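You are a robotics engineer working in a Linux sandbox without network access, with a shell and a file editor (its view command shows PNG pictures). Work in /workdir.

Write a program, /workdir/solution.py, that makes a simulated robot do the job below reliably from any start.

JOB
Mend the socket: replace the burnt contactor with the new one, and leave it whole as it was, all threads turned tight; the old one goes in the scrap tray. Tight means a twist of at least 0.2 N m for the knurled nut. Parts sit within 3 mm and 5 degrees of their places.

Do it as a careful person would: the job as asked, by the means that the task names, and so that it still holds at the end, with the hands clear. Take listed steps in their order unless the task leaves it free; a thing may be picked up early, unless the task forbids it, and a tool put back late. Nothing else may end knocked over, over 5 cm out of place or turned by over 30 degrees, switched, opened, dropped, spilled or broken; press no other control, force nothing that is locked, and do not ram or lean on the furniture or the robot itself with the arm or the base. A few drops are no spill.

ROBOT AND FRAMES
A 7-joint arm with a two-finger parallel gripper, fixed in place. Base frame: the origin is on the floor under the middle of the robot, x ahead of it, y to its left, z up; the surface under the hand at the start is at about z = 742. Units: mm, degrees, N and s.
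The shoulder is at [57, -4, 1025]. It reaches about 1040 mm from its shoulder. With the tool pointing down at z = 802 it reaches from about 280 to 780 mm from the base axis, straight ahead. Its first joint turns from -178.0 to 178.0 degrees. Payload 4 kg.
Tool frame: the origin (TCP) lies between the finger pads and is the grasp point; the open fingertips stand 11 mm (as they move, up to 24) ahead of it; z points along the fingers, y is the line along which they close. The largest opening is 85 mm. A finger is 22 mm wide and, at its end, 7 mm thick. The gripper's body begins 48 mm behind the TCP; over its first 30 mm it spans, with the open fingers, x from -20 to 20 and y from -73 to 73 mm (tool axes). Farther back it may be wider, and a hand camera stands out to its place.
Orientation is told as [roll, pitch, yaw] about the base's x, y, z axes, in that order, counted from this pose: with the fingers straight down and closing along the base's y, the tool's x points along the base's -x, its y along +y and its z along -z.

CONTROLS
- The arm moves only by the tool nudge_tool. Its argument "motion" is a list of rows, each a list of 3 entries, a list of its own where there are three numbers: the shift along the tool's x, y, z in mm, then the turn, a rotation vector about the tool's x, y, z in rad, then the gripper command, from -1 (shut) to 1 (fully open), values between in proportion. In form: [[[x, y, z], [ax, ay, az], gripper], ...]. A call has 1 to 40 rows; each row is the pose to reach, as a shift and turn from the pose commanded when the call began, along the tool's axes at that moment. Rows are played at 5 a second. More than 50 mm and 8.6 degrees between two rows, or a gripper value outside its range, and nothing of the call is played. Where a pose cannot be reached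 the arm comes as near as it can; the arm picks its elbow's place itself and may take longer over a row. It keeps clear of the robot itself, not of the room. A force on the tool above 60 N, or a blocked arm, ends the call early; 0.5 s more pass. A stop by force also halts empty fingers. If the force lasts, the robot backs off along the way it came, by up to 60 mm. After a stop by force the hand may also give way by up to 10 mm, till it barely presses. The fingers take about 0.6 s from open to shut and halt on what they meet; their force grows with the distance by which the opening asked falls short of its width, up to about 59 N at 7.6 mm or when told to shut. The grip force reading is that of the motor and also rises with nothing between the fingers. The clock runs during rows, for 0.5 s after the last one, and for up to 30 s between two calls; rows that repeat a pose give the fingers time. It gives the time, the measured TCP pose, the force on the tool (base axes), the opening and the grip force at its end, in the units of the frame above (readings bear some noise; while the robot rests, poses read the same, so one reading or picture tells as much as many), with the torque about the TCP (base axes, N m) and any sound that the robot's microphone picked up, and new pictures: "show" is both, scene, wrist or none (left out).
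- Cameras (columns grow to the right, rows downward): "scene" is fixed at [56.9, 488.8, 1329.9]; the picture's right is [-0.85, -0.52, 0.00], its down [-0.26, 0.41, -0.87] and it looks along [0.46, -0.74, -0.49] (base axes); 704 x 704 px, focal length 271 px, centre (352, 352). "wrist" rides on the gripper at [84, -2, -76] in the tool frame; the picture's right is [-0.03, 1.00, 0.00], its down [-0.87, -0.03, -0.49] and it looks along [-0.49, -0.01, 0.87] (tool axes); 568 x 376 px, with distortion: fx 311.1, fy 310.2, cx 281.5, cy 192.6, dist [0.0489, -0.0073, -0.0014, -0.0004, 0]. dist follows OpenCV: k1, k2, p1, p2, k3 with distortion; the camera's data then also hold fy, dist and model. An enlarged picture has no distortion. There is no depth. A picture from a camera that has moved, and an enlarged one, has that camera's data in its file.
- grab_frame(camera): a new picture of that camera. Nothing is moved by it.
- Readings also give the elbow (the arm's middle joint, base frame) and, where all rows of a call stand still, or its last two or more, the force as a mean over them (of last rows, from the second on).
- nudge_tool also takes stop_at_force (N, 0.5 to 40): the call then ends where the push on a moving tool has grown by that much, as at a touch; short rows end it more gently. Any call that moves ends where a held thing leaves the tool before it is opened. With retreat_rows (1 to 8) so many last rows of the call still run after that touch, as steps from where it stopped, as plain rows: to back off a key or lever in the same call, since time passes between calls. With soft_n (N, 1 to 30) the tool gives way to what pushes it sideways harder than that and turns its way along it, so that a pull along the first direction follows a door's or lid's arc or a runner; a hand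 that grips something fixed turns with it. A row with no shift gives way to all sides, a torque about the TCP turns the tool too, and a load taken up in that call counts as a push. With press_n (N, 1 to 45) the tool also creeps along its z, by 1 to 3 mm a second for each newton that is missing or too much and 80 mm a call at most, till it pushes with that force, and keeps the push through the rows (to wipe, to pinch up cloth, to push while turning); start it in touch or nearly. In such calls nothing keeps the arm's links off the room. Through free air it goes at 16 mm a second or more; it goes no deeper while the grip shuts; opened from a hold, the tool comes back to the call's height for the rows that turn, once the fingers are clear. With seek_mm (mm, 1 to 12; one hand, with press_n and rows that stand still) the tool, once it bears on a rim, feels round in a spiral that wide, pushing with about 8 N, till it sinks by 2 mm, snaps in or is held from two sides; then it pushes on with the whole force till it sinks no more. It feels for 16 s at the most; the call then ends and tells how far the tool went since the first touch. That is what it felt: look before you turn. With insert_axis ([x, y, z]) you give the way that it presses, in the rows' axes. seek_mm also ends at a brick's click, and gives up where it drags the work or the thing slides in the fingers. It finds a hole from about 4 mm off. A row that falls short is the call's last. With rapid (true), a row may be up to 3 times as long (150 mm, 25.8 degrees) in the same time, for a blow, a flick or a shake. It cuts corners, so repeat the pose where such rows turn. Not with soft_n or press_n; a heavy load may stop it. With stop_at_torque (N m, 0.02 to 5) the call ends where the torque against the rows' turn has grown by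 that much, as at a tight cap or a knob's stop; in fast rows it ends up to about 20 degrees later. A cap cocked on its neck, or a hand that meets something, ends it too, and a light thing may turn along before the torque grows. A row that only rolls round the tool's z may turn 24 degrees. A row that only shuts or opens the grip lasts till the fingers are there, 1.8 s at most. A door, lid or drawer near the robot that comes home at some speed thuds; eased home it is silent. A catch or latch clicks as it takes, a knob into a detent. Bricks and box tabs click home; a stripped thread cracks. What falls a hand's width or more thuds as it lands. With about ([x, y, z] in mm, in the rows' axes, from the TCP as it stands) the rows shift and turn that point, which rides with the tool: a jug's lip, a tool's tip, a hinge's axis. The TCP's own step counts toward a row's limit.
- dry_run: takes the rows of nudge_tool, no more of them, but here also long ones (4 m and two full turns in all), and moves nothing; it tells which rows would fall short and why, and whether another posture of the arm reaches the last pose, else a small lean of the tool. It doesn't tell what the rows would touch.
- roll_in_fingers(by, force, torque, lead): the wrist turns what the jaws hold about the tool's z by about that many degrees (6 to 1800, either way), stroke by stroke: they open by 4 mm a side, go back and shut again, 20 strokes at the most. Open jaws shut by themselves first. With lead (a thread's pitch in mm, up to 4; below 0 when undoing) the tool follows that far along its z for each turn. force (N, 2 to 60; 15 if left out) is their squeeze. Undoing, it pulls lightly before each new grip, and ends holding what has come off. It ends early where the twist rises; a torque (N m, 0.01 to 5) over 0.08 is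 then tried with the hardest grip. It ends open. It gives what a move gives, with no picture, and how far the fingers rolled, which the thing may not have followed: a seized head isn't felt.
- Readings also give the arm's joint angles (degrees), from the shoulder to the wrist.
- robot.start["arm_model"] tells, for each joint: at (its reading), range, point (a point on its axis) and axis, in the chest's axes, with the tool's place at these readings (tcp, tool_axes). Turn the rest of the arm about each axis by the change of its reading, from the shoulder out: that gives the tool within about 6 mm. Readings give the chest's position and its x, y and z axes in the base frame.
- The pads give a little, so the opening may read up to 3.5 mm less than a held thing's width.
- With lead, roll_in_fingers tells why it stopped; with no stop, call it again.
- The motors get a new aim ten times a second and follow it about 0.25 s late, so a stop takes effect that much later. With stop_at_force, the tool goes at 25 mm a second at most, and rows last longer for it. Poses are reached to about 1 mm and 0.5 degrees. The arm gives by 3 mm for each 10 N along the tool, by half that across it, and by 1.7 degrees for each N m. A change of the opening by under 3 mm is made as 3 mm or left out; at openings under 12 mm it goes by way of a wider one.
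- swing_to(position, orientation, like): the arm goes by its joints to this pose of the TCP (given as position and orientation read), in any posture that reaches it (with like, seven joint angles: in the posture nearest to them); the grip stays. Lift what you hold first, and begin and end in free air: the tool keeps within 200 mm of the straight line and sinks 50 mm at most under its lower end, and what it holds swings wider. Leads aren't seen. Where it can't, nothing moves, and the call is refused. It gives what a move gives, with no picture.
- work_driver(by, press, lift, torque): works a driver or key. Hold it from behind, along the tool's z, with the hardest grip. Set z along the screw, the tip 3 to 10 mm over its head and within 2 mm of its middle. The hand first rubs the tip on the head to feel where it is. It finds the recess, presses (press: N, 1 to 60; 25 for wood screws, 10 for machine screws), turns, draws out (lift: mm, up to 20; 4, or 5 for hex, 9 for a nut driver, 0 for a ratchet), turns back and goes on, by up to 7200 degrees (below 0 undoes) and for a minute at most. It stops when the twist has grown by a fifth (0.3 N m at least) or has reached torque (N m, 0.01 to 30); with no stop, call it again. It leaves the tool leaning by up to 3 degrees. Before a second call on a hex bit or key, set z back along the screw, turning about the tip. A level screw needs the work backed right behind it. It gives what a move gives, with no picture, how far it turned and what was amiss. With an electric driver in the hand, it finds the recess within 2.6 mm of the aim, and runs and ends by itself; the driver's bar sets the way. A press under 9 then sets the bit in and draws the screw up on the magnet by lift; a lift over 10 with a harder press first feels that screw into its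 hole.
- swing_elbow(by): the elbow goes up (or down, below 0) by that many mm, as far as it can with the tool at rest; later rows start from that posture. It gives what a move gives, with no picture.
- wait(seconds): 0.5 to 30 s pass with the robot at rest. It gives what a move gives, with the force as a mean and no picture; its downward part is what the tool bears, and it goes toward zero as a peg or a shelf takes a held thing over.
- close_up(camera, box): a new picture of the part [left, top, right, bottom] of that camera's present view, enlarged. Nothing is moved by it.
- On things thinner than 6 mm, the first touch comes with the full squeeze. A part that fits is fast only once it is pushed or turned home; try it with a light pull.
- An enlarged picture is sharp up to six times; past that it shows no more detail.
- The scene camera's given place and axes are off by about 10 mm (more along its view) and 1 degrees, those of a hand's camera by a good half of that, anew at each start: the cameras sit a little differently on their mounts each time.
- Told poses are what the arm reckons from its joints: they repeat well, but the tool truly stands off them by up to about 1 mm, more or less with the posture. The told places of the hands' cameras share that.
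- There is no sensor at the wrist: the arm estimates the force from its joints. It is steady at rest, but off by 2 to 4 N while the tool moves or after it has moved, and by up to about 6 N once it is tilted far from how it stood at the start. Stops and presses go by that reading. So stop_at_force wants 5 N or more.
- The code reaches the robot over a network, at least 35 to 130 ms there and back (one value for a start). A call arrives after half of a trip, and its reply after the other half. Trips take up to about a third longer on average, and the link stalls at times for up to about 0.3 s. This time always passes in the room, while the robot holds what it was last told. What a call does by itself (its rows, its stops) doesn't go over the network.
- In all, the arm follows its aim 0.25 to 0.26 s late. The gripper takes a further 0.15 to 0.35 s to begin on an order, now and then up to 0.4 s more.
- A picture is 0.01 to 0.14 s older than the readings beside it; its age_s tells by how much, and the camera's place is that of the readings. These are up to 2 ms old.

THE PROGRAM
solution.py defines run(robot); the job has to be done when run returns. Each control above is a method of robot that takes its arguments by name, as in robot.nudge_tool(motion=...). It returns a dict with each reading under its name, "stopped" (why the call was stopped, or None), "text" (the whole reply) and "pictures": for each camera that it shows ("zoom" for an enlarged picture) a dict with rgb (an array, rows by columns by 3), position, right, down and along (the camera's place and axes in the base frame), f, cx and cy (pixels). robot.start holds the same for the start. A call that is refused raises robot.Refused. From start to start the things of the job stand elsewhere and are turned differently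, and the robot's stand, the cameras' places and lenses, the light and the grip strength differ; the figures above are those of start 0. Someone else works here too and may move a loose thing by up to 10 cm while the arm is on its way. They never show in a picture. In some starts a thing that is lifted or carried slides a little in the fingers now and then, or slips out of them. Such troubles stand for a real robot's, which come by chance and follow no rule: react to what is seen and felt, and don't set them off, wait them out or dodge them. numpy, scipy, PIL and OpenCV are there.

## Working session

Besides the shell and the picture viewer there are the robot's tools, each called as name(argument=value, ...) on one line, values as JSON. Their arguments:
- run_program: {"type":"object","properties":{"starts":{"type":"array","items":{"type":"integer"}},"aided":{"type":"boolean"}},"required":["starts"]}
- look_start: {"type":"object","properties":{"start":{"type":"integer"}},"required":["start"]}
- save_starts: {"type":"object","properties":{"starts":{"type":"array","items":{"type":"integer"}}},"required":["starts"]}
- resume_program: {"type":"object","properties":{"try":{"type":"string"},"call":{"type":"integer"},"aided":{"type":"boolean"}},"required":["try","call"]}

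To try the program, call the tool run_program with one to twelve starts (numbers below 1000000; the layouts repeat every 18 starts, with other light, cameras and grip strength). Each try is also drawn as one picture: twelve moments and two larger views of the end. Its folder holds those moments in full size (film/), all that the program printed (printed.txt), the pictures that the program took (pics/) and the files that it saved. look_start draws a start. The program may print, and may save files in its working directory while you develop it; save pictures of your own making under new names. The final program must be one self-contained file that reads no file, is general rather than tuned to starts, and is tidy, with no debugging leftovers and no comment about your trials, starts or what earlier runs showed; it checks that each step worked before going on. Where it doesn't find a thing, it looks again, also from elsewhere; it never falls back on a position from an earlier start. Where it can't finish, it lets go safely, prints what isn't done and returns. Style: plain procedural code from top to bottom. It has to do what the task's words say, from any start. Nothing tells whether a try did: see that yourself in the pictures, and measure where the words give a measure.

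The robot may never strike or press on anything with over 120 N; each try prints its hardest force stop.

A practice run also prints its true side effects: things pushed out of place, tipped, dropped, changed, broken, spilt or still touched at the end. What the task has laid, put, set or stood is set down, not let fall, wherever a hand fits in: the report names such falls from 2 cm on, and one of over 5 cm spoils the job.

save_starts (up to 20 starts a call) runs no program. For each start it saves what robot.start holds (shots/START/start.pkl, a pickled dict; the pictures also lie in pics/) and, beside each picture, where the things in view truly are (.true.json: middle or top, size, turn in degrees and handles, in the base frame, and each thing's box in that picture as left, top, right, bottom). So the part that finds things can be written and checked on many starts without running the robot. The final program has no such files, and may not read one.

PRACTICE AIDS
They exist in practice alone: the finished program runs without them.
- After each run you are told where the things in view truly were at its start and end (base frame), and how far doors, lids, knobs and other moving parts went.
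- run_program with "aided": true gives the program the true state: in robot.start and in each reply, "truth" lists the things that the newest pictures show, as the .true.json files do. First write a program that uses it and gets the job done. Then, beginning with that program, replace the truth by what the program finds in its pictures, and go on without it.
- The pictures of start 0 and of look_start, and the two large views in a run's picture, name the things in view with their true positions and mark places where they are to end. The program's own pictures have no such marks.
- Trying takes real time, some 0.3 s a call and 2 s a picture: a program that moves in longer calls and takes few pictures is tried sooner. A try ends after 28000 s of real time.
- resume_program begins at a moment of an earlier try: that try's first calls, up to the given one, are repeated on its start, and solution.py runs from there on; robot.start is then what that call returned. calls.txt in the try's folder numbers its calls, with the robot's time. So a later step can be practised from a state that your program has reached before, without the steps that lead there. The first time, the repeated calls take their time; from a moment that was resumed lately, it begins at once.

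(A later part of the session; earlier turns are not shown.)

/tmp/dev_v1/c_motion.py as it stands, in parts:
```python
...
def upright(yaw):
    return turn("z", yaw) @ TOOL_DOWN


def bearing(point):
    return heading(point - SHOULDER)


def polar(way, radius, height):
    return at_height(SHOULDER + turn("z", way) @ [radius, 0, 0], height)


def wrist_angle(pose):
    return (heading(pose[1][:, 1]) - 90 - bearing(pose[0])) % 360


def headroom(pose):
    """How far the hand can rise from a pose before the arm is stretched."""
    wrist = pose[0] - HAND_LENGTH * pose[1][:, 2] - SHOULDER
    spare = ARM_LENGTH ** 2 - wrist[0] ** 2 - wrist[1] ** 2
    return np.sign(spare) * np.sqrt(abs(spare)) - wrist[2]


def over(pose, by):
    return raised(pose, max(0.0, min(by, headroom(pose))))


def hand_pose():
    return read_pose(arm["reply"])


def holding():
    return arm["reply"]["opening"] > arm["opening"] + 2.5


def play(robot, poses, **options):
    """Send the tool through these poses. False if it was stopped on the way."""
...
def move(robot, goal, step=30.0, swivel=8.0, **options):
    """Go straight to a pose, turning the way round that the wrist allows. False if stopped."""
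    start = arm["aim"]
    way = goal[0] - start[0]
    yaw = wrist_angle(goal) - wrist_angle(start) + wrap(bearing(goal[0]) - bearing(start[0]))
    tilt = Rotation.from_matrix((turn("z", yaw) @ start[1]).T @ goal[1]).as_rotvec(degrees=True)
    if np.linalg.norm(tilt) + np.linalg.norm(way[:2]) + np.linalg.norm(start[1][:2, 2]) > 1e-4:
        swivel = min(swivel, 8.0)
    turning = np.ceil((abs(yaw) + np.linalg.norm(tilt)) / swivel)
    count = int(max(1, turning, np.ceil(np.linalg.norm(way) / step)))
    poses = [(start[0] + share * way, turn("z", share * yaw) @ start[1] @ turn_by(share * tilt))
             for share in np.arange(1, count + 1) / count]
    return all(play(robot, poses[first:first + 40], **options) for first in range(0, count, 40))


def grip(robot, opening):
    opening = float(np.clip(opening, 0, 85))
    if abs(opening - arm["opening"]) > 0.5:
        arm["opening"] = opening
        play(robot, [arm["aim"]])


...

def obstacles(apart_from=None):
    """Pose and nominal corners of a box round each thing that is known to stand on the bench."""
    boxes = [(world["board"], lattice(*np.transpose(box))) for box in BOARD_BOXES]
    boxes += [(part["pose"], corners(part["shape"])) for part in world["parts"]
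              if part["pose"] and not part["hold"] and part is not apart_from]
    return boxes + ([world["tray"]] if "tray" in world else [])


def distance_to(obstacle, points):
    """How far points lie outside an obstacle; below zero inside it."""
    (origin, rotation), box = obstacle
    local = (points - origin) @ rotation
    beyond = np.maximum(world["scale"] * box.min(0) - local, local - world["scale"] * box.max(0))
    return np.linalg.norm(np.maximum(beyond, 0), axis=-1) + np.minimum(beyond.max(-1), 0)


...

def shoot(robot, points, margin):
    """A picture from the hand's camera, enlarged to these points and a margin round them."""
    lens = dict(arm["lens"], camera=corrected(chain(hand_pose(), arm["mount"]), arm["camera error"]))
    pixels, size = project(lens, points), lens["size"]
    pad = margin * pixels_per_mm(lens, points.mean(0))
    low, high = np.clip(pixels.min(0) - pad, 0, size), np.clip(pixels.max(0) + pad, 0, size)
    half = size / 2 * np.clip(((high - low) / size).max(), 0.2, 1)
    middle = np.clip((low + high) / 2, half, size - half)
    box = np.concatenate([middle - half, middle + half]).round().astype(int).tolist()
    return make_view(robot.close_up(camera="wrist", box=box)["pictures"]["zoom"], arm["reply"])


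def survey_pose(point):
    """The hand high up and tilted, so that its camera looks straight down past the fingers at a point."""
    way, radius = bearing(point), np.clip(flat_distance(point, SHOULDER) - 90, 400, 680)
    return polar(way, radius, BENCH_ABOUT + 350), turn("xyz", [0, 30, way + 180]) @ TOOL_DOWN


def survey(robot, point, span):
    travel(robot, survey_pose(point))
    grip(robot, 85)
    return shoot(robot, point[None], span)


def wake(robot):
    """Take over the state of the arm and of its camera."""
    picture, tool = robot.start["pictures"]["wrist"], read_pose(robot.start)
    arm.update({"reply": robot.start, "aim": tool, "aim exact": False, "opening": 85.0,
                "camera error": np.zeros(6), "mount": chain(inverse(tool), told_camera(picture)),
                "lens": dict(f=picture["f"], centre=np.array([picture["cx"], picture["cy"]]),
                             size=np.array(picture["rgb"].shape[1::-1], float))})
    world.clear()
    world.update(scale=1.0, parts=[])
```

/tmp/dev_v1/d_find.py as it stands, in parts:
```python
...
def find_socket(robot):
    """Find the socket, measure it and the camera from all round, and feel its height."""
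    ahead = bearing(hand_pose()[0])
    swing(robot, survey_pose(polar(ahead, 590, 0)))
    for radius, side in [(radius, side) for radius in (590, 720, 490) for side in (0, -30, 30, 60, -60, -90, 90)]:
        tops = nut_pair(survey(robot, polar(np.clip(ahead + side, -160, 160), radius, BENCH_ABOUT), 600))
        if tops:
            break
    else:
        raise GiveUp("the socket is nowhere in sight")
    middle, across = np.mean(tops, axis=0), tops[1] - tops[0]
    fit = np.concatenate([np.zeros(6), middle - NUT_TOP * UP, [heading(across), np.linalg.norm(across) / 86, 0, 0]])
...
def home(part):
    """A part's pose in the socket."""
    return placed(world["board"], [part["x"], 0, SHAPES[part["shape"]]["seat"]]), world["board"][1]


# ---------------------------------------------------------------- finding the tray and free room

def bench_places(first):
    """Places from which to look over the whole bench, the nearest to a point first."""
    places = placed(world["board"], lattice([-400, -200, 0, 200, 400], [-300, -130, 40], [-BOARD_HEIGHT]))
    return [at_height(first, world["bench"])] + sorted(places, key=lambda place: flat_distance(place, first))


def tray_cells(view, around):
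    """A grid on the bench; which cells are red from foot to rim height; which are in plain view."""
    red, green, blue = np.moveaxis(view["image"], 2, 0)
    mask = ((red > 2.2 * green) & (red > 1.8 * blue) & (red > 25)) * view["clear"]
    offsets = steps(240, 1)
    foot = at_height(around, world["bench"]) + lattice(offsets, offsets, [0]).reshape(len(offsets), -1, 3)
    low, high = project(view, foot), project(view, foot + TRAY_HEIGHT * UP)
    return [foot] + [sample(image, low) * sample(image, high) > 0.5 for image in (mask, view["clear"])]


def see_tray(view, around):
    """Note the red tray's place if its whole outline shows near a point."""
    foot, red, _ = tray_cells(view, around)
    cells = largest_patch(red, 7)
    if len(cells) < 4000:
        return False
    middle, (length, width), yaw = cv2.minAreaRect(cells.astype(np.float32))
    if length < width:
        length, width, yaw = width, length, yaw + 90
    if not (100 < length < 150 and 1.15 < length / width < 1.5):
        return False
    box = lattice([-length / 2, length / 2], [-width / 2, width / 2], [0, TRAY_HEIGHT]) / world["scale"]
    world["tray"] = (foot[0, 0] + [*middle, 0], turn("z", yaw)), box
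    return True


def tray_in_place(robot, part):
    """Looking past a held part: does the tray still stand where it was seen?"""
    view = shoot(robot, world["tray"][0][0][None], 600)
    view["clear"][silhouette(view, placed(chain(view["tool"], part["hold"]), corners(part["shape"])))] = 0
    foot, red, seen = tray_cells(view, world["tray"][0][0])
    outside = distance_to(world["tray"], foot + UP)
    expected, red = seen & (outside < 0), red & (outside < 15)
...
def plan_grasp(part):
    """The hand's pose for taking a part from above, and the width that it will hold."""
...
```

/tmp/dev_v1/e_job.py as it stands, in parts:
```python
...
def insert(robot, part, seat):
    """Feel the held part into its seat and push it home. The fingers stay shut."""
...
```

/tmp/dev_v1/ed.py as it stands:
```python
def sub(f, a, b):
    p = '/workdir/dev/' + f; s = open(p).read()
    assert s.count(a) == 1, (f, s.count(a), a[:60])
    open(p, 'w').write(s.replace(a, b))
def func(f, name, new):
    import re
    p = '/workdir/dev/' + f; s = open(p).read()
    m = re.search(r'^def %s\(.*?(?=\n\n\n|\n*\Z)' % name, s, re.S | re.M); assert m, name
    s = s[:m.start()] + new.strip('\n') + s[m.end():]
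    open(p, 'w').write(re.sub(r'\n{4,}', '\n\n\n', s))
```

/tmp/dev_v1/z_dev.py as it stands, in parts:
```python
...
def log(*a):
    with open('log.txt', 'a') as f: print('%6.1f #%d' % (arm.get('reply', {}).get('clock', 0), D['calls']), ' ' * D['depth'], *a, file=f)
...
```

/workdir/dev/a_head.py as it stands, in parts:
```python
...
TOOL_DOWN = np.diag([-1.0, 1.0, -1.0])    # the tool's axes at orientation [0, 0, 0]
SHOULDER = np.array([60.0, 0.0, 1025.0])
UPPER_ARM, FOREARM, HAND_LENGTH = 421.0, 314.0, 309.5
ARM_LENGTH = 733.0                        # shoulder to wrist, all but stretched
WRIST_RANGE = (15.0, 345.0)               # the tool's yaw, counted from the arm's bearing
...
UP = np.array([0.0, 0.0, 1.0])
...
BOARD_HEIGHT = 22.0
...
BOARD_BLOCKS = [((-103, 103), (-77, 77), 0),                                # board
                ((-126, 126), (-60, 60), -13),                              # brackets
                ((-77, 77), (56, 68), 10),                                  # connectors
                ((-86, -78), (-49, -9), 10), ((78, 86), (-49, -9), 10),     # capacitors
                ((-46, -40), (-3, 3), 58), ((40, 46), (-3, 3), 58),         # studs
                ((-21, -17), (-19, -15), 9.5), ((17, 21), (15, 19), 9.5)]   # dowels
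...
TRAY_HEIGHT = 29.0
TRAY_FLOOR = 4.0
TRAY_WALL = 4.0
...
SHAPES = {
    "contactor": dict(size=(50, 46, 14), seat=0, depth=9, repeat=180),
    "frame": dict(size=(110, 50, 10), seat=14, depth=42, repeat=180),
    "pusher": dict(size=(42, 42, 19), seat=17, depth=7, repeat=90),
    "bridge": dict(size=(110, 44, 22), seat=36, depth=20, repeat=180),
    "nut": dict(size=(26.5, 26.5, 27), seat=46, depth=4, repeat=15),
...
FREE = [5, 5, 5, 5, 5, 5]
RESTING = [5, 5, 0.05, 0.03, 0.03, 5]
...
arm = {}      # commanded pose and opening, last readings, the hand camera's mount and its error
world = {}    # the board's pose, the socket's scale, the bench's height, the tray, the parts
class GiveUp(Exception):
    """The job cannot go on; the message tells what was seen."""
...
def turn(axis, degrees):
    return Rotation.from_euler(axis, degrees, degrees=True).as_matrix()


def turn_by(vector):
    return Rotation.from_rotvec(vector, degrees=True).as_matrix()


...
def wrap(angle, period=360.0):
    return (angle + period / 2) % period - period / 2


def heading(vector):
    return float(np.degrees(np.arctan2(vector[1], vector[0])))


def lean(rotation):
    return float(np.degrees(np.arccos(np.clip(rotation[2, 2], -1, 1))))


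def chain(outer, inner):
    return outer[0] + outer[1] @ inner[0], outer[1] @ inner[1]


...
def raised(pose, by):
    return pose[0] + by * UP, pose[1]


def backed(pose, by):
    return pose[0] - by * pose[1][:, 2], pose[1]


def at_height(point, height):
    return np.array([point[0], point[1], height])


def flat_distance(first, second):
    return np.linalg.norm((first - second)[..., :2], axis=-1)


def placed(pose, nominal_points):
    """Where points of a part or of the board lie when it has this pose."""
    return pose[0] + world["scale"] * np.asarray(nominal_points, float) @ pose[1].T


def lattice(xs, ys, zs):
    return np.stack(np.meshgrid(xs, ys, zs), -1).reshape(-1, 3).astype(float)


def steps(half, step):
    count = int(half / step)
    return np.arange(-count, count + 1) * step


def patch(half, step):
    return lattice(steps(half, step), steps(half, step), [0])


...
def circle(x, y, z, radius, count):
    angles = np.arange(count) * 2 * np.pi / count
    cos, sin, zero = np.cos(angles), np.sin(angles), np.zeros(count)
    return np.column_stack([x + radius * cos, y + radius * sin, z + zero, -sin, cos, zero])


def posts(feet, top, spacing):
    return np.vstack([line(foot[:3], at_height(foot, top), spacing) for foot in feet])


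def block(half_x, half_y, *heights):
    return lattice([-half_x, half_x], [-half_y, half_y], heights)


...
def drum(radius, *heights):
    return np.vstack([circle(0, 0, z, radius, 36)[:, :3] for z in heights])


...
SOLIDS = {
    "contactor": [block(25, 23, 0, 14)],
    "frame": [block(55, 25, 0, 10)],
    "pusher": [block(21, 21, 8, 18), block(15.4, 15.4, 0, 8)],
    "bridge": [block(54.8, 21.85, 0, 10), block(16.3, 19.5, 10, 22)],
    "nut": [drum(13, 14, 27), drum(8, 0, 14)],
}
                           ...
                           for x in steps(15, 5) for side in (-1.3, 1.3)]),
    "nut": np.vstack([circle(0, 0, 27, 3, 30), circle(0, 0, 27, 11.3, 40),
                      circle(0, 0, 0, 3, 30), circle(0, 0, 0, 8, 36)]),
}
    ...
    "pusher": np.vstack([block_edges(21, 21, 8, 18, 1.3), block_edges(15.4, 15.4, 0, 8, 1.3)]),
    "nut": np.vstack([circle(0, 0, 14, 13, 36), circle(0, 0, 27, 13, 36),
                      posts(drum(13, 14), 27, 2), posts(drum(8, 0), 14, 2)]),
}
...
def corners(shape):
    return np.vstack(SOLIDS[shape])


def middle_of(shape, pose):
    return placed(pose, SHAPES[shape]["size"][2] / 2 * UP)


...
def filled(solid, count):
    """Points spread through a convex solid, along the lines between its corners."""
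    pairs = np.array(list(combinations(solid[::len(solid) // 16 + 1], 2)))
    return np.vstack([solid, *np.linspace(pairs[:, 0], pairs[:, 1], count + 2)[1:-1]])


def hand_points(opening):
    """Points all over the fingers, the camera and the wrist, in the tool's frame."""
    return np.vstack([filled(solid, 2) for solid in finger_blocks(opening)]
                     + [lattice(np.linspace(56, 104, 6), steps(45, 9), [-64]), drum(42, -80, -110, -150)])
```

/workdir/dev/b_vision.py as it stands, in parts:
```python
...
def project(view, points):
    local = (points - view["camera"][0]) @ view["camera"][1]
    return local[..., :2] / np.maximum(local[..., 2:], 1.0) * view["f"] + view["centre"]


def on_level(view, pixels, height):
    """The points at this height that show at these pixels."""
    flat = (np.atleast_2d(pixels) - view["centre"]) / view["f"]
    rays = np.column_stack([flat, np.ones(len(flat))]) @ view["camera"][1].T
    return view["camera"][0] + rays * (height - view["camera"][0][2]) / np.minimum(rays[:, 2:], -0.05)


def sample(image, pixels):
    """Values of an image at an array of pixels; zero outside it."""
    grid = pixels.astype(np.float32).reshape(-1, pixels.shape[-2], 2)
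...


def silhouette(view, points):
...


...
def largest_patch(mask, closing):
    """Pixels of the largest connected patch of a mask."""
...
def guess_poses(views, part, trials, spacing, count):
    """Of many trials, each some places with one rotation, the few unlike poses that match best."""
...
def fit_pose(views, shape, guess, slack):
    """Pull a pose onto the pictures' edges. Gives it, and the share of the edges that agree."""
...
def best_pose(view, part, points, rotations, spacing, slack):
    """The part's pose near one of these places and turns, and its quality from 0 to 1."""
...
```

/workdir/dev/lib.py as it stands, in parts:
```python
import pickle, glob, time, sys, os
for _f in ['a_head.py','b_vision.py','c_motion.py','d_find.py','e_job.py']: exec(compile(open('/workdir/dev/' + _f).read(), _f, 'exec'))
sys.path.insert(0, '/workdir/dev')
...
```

View /tmp/m.png

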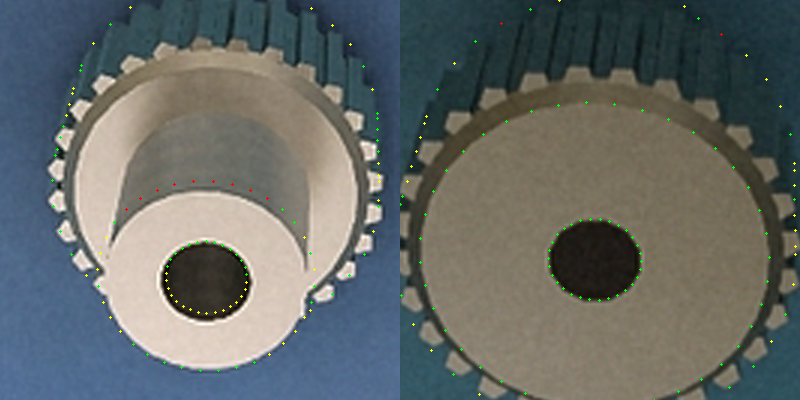

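```bash
cd /workdir/dev; python3 - <<'EOF'
import sys, re; sys.path.insert(0, '/workdir/dev')
from ed import *
sub('a_head.py', '"nut": [drum(13, 14, 27), drum(8, 0, 14)],', '"nut": [np.vstack([drum(13, 15, 26), drum(11.3, 14, 27)]), drum(7.5, 0, 14)],')
sub('a_head.py', '''    "nut": np.vstack([circle(0, 0, 27, 3, 30), circle(0, 0, 27, 11.3, 40),
                      circle(0, 0, 0, 3, 30), circle(0, 0, 0, 8, 36)]),''', '''    "nut": np.vstack([circle(0, 0, z, radius, 36) for z, radius in ((27, 3), (27, 11.3), (14, 11.3), (0, 3), (0, 7.5))]
                     + [posts(drum(13, 15), 26, 5)]),''')
sub('a_head.py', '''    "nut": np.vstack([circle(0, 0, 14, 13, 36), circle(0, 0, 27, 13, 36),
                      posts(drum(13, 14), 27, 2), posts(drum(8, 0), 14, 2)]),''', '''    "nut": np.vstack([circle(0, 0, 15, 13, 36), circle(0, 0, 26, 13, 36), posts(drum(7.5, 0), 14, 1.5)]),''')

f = 'c_motion.py'
sub(f, '''def over(pose, by):''', '''def in_reach(pose):
    """Can the arm take this pose with its elbow up and its wrist away from its limits?"""
    wrist = pose[0] - HAND_LENGTH * pose[1][:, 2] - SHOULDER
    span = np.linalg.norm(wrist)
    if not 270 < span < ARM_LENGTH:
        return False
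    sag = np.arccos((span ** 2 + FOREARM ** 2 - UPPER_ARM ** 2) / (2 * span * FOREARM)) - np.arcsin(wrist[2] / span)
    hand = turn("yz", [90 + np.degrees(sag), heading(wrist)]).T @ pose[1]
    roll = heading(-hand[2]) % 360
    return (lean(hand) < 110 and abs(heading(hand[:, 2])) < 85
            and WRIST_RANGE[0] < roll < WRIST_RANGE[1] and abs(roll - wrist_angle(pose)) < 120
            and WRIST_RANGE[0] < wrist_angle(pose) < WRIST_RANGE[1])


def over(pose, by):''')
func(f, 'move', '''
def straight(start, goal, step, swivel=8.0):
    """Poses on the straight way to a goal, turning the way round that the wrist allows."""
    way = goal[0] - start[0]
    yaw = wrist_angle(goal) - wrist_angle(start) + wrap(bearing(goal[0]) - bearing(start[0]))
    tilt = Rotation.from_matrix((turn("z", yaw) @ start[1]).T @ goal[1]).as_rotvec(degrees=True)
    if np.linalg.norm(tilt) + np.linalg.norm(way[:2]) + np.linalg.norm(start[1][:2, 2]) > 1e-4:
        swivel = min(swivel, 8.0)
    count = int(max(1, np.ceil((abs(yaw) + np.linalg.norm(tilt)) / swivel), np.ceil(np.linalg.norm(way) / step)))
    return [(start[0] + share * way, turn("z", share * yaw) @ start[1] @ turn_by(share * tilt))
            for share in np.arange(1, count + 1) / count]


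def follow(robot, poses, **options):
    return all(play(robot, poses[first:first + 40], **options) for first in range(0, len(poses), 40))


def move(robot, goal, step=30.0, swivel=8.0, **options):
    return follow(robot, straight(arm["aim"], goal, step, swivel), **options)


def ease(robot):
    """Stop pushing or pulling: aim at the height that the hand has."""
    move(robot, raised(arm["aim"], hand_pose()[0][2] - arm["aim"][0][2]))
''')
func(f, 'swing', '''
def swing(robot, pose, like):
    """Go to a pose by the joints. This also makes the commanded pose known again after a stop."""
    orientation = Rotation.from_matrix(pose[1] @ TOOL_DOWN).as_euler("xyz", degrees=True)
    try:
        arm["reply"] = robot.swing_to(position=pose[0].tolist(), orientation=orientation.tolist(), like=list(like))
    except robot.Refused:
        return
    arm["aim exact"] = not arm["reply"]["stopped"]
    arm["aim"] = pose if arm["aim exact"] else hand_pose()
''')
func(f, 'obstacles', '''
def upright_box(points):
    """The upright box round some points: its middle, axes and half sizes in plan, and its top."""
    middle, size, yaw = cv2.minAreaRect(points[:, :2].astype(np.float32))
    return np.array(middle), turn("z", yaw)[:2, :2], np.array(size) / 2, points[:, 2].max()


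def obstacles(apart_from=None):
    """A box round each thing that is known to stand on the bench."""
    things = [placed(world["board"], lattice(xs, ys, [top])) for xs, ys, top in BOARD_BLOCKS]
    things += [placed(part["pose"], solid) for part in world["parts"] for solid in SOLIDS[part["shape"]]
               if part["pose"] and not part["hold"] and part is not apart_from]
    if "tray" in world:
        (middle, rotation), (x, y) = world["tray"], world["tray half size"]
        walls = [lattice([side * x, side * (x - TRAY_WALL)], [-y, y], [TRAY_HEIGHT]) for side in (-1, 1)]
        walls += [lattice([-x, x], [side * y, side * (y - TRAY_WALL)], [TRAY_HEIGHT]) for side in (-1, 1)]
        things += [middle + points @ rotation.T for points in walls + [block(x, y, TRAY_FLOOR)]]
    return [upright_box(points) for points in things]


def ground(boxes, points, margin):
    """The height of the highest thing under each point or within a margin of it."""
    heights = np.full(points.shape[:-1], world["bench"])
    for middle, axes, half, top in boxes:
        inside = (np.abs((points[..., :2] - middle) @ axes) < half + margin).all(-1)
        heights = np.where(inside, np.maximum(heights, top), heights)
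    return heights


def gap_under(boxes, pose, tool_points, margin, floor=0.0):
    """How far points that ride with the tool stay over the ground, taken as a floor high at least."""
    points = pose[0] + tool_points @ pose[1].T
    return (points[:, 2] - np.maximum(ground(boxes, points, margin), world["bench"] + floor)).min()


def passing_heights(poses):
    """For each pose, the height at which the hand and its load pass over everything."""
    load = [filled(placed(part["hold"], solid), 7) for part in world["parts"] if part["hold"]
            for solid in SOLIDS[part["shape"]]]
    boxes, points = obstacles(), np.vstack([hand_points(arm["reply"]["opening"])] + load)
    return np.array([pose[0][2] + 8 - gap_under(boxes, pose, points, 9, TRAY_HEIGHT) for pose in poses])


def righted(pose):
    """A hand that leans far, stood upright and within easy reach."""
    if pose[1][2, 2] < -0.86:
        return pose
    way = bearing(pose[0])
    return polar(way, min(flat_distance(pose[0], SHOULDER), 660), pose[0][2]), upright(way + wrist_angle(pose))


def route(start, goal, step):
    """Poses that lead over whatever is in the way to above a goal. A load is kept low."""
    stops = [start, righted(start), righted(goal), goal]
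    poses = [start] + [pose for first, second in zip(stops, stops[1:]) if first is not second
                       for pose in straight(first, second, step)]
    heights = np.array([pose[0][2] for pose in poses])
    if holding():
        heights[1:-1] = world["bench"]
    if "board" in world:
        heights = np.maximum(heights, passing_heights(poses))
    apart = np.abs(np.subtract.outer(np.arange(len(poses)), np.arange(len(poses))))
    heights = (heights - step * np.maximum(apart - 1, 0)).max(1)
    poses = [raised(pose, min(height - pose[0][2], max(headroom(pose), 0))) for pose, height in zip(poses, heights)]
    return [pose for first, second in zip([start] + poses, poses) for pose in straight(first, second, 1.5 * step, 8.5)]


def travel(robot, goal):
    """Go to a pose in free air. It ends early if a held part leaves the fingers."""
    start, loaded = arm["aim"], holding()
    step, went = 14 if loaded else 30, True
    if flat_distance(start[0], goal[0]) > 12 or np.abs(goal[1] - start[1]).max() > 0.2:
        went = follow(robot, route(start, goal, step))
        if went and not arm["aim exact"]:
            swing(robot, arm["aim"], arm["reply"]["joint angles"])
    if not (went and move(robot, goal, step)) and holding() == loaded:
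        raise GiveUp("the arm was stopped on its way: " + str(arm["reply"]["stopped"]))
''')
s = open(f).read(); a = s.index('def distance_to'); b = s.index('def shoot'); s = s[:a] + s[b:]
s = s.replace('swivel = min(swivel, 8.0)', 'swivel = min(swivel, 8.5)')
open(f, 'w').write(s)
sub(f, '''    world.update(scale=1.0, parts=[])''', '''    world.update(scale=1.0, parts=[])''')

f = 'd_find.py'
sub(f, '''    swing(robot, survey_pose(polar(ahead, 590, 0)))''', '''    swing(robot, survey_pose(polar(ahead, 590, 0)), [ahead, 45, 0, 75, 0, 60, 0])''')
s = open(f).read(); s = s[:s.index('# ---------------------------------------------------------------- finding the tray')]
s += '''# ---------------------------------------------------------------- finding the tray and free room

def bench_places(first):
    """Places from which to look over the whole bench, the nearest to a point first."""
    places = placed(world["board"], lattice(steps(400, 200), [-260, -100, 60], [-BOARD_HEIGHT]))
    return [at_height(first, world["bench"])] + sorted(places, key=lambda place: flat_distance(place, first))


def tray_cells(view, around):
    """A grid on the bench; which cells are red from foot to rim height; which are in plain view."""
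    red, green, blue = np.moveaxis(view["image"], 2, 0)
    pixels = largest_patch((red > 2.1 * green) & (red > 1.8 * blue) & (red > 25), 9).astype(np.int32)
    mask = np.zeros_like(view["clear"])
    if len(pixels):
        cv2.fillConvexPoly(mask, cv2.convexHull(pixels), 1.0)
    foot = at_height(around, world["bench"]) + patch(240, 1).reshape(481, 481, 3)
    low, high = project(view, foot), project(view, foot + TRAY_HEIGHT * UP)
    return [foot] + [sample(image, low) * sample(image, high) > 0.5 for image in (mask, view["clear"])]


def see_tray(view, around):
    """Note the red tray's place if its whole outline shows near a point."""
    foot, red, _ = tray_cells(view, around)
    cells = largest_patch(red, 7)
    if len(cells) < 4000:
        return False
    middle, (length, width), yaw = cv2.minAreaRect(cells.astype(np.float32))
    if length < width:
        length, width, yaw = width, length, yaw + 90
    if not (100 < length < 150 and 1.15 < length / width < 1.5 and len(cells) > 0.88 * length * width):
        return False
    world.update({"tray": (foot[0, 0] + [*middle, 0], turn("z", yaw)), "tray half size": np.array([length, width]) / 2})
    return True


def inside_tray(points):
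    """How far points lie within the tray's outline."""
    return (world["tray half size"] - np.abs((points - world["tray"][0]) @ world["tray"][1])[..., :2]).min(-1)


def tray_in_place(robot, part):
    """Looking past a held part: does the tray still stand where it was seen?"""
    view = shoot(robot, world["tray"][0][None], 600)
    view["clear"][silhouette(view, placed(held_pose(part), corners(part["shape"])))] = 0
    foot, red, seen = tray_cells(view, world["tray"][0])
    expected = inside_tray(foot) > 0
    return (seen & expected & red).sum() > 0.7 * (seen & (expected | red)).sum()


def find_tray(robot):
    first = world["tray"][0] if "tray" in world else placed(world["board"], [200, 0, 0])
    for place in bench_places(first):
        if see_tray(survey(robot, place, 200), place):
            return
    raise GiveUp("the scrap tray is nowhere in sight")


def look_over_mat(robot):
    """Note which cells of the mat before and beside the board are bare."""
    view = survey(robot, placed(world["board"], [0, -170, -BOARD_HEIGHT]), 600)
    xs, ys = steps(360, 3), np.arange(-400, 0, 3)
    points = placed(world["board"], lattice(xs, ys, [-BOARD_HEIGHT])).reshape(len(ys), len(xs), 3)
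    pixels = project(view, points)
    colour, bare = np.log(sample(view["image"], pixels) + 20), sample(view["clear"], pixels) > 0.5
    tint = colour - colour.mean(2, keepdims=True)
    mat_tint = np.median(tint[bare & (flat_distance(points, view["camera"][0]) < 160)], axis=0)
    bare &= np.linalg.norm(tint - mat_tint, axis=2) < 0.17
    bare &= cv2.morphologyEx(colour.mean(2), cv2.MORPH_GRADIENT, np.ones((3, 3), np.uint8)) < 0.2
    world["mat"] = points, bare


def free_spots(part):
    """A few points on the bare mat, near the socket and with room all round; the best first."""
    points, bare = world["mat"]
    bare = bare & (ground(obstacles(part), points, 3) == world["bench"])
    room = cv2.distanceTransform(np.pad(bare, 1).astype(np.uint8), cv2.DIST_L2, 5)[1:-1, 1:-1] * 3
    merit = np.minimum(room, 90) - 0.1 * flat_distance(points, home(part)[0])
    usable = room > max(SHAPES[part["shape"]]["size"][0] / 2 + 10, 42)
    usable &= np.abs(flat_distance(points, SHOULDER) - 500) < 160
    spots = []
    while usable.any() and len(spots) < 8:
        spots.append(points[usable][merit[usable].argmax()])
        usable &= flat_distance(points, spots[-1]) > 60
    return spots


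# ---------------------------------------------------------------- finding a part

def see_part(robot, part, guess):
    """From where the hand is, look for a part lying flat near a pose. Notes its pose if it is there."""
    shape, level, yaw = part["shape"], guess[0][2], heading(guess[1][:, 0])
    view = shoot(robot, placed(guess, corners(shape)), 22)
    for reach, spacing, turning in ((5, 1, 4), (24, 2, 40)):
        rotations = [turn("z", yaw + angle) for angle in steps(turning * (shape != "nut"), 2 * spacing)]
        pose, quality = best_pose(view, part, guess[0] + patch(reach, spacing), rotations, spacing, FREE)
        if quality > 0.6 and lean(pose[1]) < 4 and abs(pose[0][2] - level) < 3:
            flat = on_level(view, project(view, pose[0]), level)[0], turn("z", heading(pose[1][:, 0]))
            flat, flat_quality = fit_pose([view], shape, flat, RESTING)
            part["pose"] = flat if flat_quality > quality - 0.1 else pose
            return True
    return False


def look_at(robot, part):
    """Bring the open hand over a part that was left lying flat, and see that it is still there."""
    grasp = plan_grasp(part)
    if not grasp:
        return False
    travel(robot, backed(grasp["pose"], 55))
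    grip(robot, 85)
    return see_part(robot, part, part["pose"])


def lying_trials(part, points, spacing, slants=(0,)):
    """The part with its middle over each point, on each of its faces and turned every way."""
    shape, size = part["shape"], SHAPES[part["shape"]]["size"]
    points = np.column_stack([points[:, :2], ground(obstacles(part), points, -4.5)])
    trials = []
    for roll, pitch, slant in [(roll, 0, slant) for roll in (0, 180) for slant in slants] + [(90, 0, 0), (0, 90, 0)]:
        if (pitch and shape != "contactor") or (roll == 180 and shape == "frame"):
            continue
        period = 360 if roll == 90 or pitch else SHAPES[shape]["repeat"]
        for yaw, way in product(np.arange(0, period, 150 * spacing / size[0]), range(0, 360, 60 if slant else 360)):
            rotation = turn_by(turn("z", way) @ [slant, 0, 0]) @ turn("xyz", [roll, pitch, yaw])
            middle, lowest = middle_of(shape, (0, rotation)), placed((0, rotation), corners(shape))[:, 2].min()
            trials.append((points - at_height(middle, lowest), rotation))
    return trials


def any_pose(views, part, point):
    """The pose near a point, however the part lies or leans, that suits these views best."""
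    shape, chance = part["shape"], np.random.default_rng(0)
    guesses = guess_poses(views, part, lying_trials(part, point + patch(25, 5), 5, (0, 25)), 5, 16)
    fits = [fit_pose(views, shape, guess, FREE) for guess in guesses[:6]]
    for spacing, spread, count in ((5, 14, 14), (4, 10, 12), (3, 7, 10), (2, 4, 8), (1.3, 2, 6)):
        trials = []
        for guess in guesses:
            middles = middle_of(shape, guess) + spacing * lattice(steps(1, 1), steps(1, 1), steps(2, 1))
            for rotation in turn_by(np.vstack([np.zeros(3), chance.normal(0, spread, (16, 3))])) @ guess[1]:
                trials.append((middles - middle_of(shape, (0, rotation)), rotation))
        guesses = guess_poses(views, part, trials, spacing, count) if trials else []
    fits += [fit_pose(views, shape, guess, FREE) for guess in guesses]
    return max(fits, key=lambda fit: fit[1], default=(None, 0.0))


def views_round(robot, point, span):
    """Pictures of a point from three sides."""
    views = []
    for wrist in (180, 60, 300):
        rotation = upright(bearing(point) + wrist)
        camera, axes = chain((0, rotation), arm["mount"])
        spot = point - 260 * axes[:, 2] - camera
        travel(robot, (polar(bearing(spot), np.clip(flat_distance(spot, SHOULDER), 300, 670), spot[2]), rotation))
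        grip(robot, 85)
        views.append(shoot(robot, point[None], span))
    return views


def is_another(part, pose):
    """Is a like part known to lie there?"""
    return any(other is not part and other["shape"] == part["shape"] and other["pose"] is not None
               and flat_distance(middle_of(part["shape"], pose), middle_of(part["shape"], other["pose"])) < 12
               for other in world["parts"])


def inspect(robot, part, point):
    """Look at a point from all round. Notes the part's pose if it lies there in any way."""
    views = views_round(robot, point, SHAPES[part["shape"]]["size"][0] / 2 + 30)
    pose, quality = any_pose(views, part, point)
    if quality > 0.55 and not is_another(part, pose):
        part["pose"] = pose
        return True
    return False


def sightings(view, part, place):
    """The few points near a place where a picture from above may show the part; the likeliest first."""
    shape, points = part["shape"], []
    guesses = guess_poses([view], part, lying_trials(part, place + patch(150, 3), 3), 3, 24)
    fits = [fit_pose([view], shape, guess, [5, 5, 3, 3, 3, 5]) for guess in guesses if not is_another(part, guess)]
    for pose, quality in sorted(fits, key=lambda fit: -fit[1]):
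        if quality > 0.4 and all(flat_distance(middle_of(shape, pose), point) > 25 for point in points):
            points.append(middle_of(shape, pose))
    return points[:3]


def locate(robot, part):
    """Find a part: where it was last seen, or else anywhere on the bench."""
    if part["pose"]:
        part["last seen"] = middle_of(part["shape"], part["pose"])
        if (lean(part["pose"][1]) < 4 and look_at(robot, part)) or inspect(robot, part, part["last seen"]):
            return
    part.update(pose=None, fitted=False)
    tried = []
    for place in bench_places(part["last seen"]):
        for point in sightings(survey(robot, place, 150), part, place):
            if all(flat_distance(point, other) > 12 for other in tried):
                tried.append(point)
                if inspect(robot, part, point):
                    return
    raise GiveUp("the %s is nowhere in sight" % part["name"])
'''
s = s.replace('inspect(', 'look_round(')
open(f, 'w').write(s)
EOF
```

```text
(no output)
```

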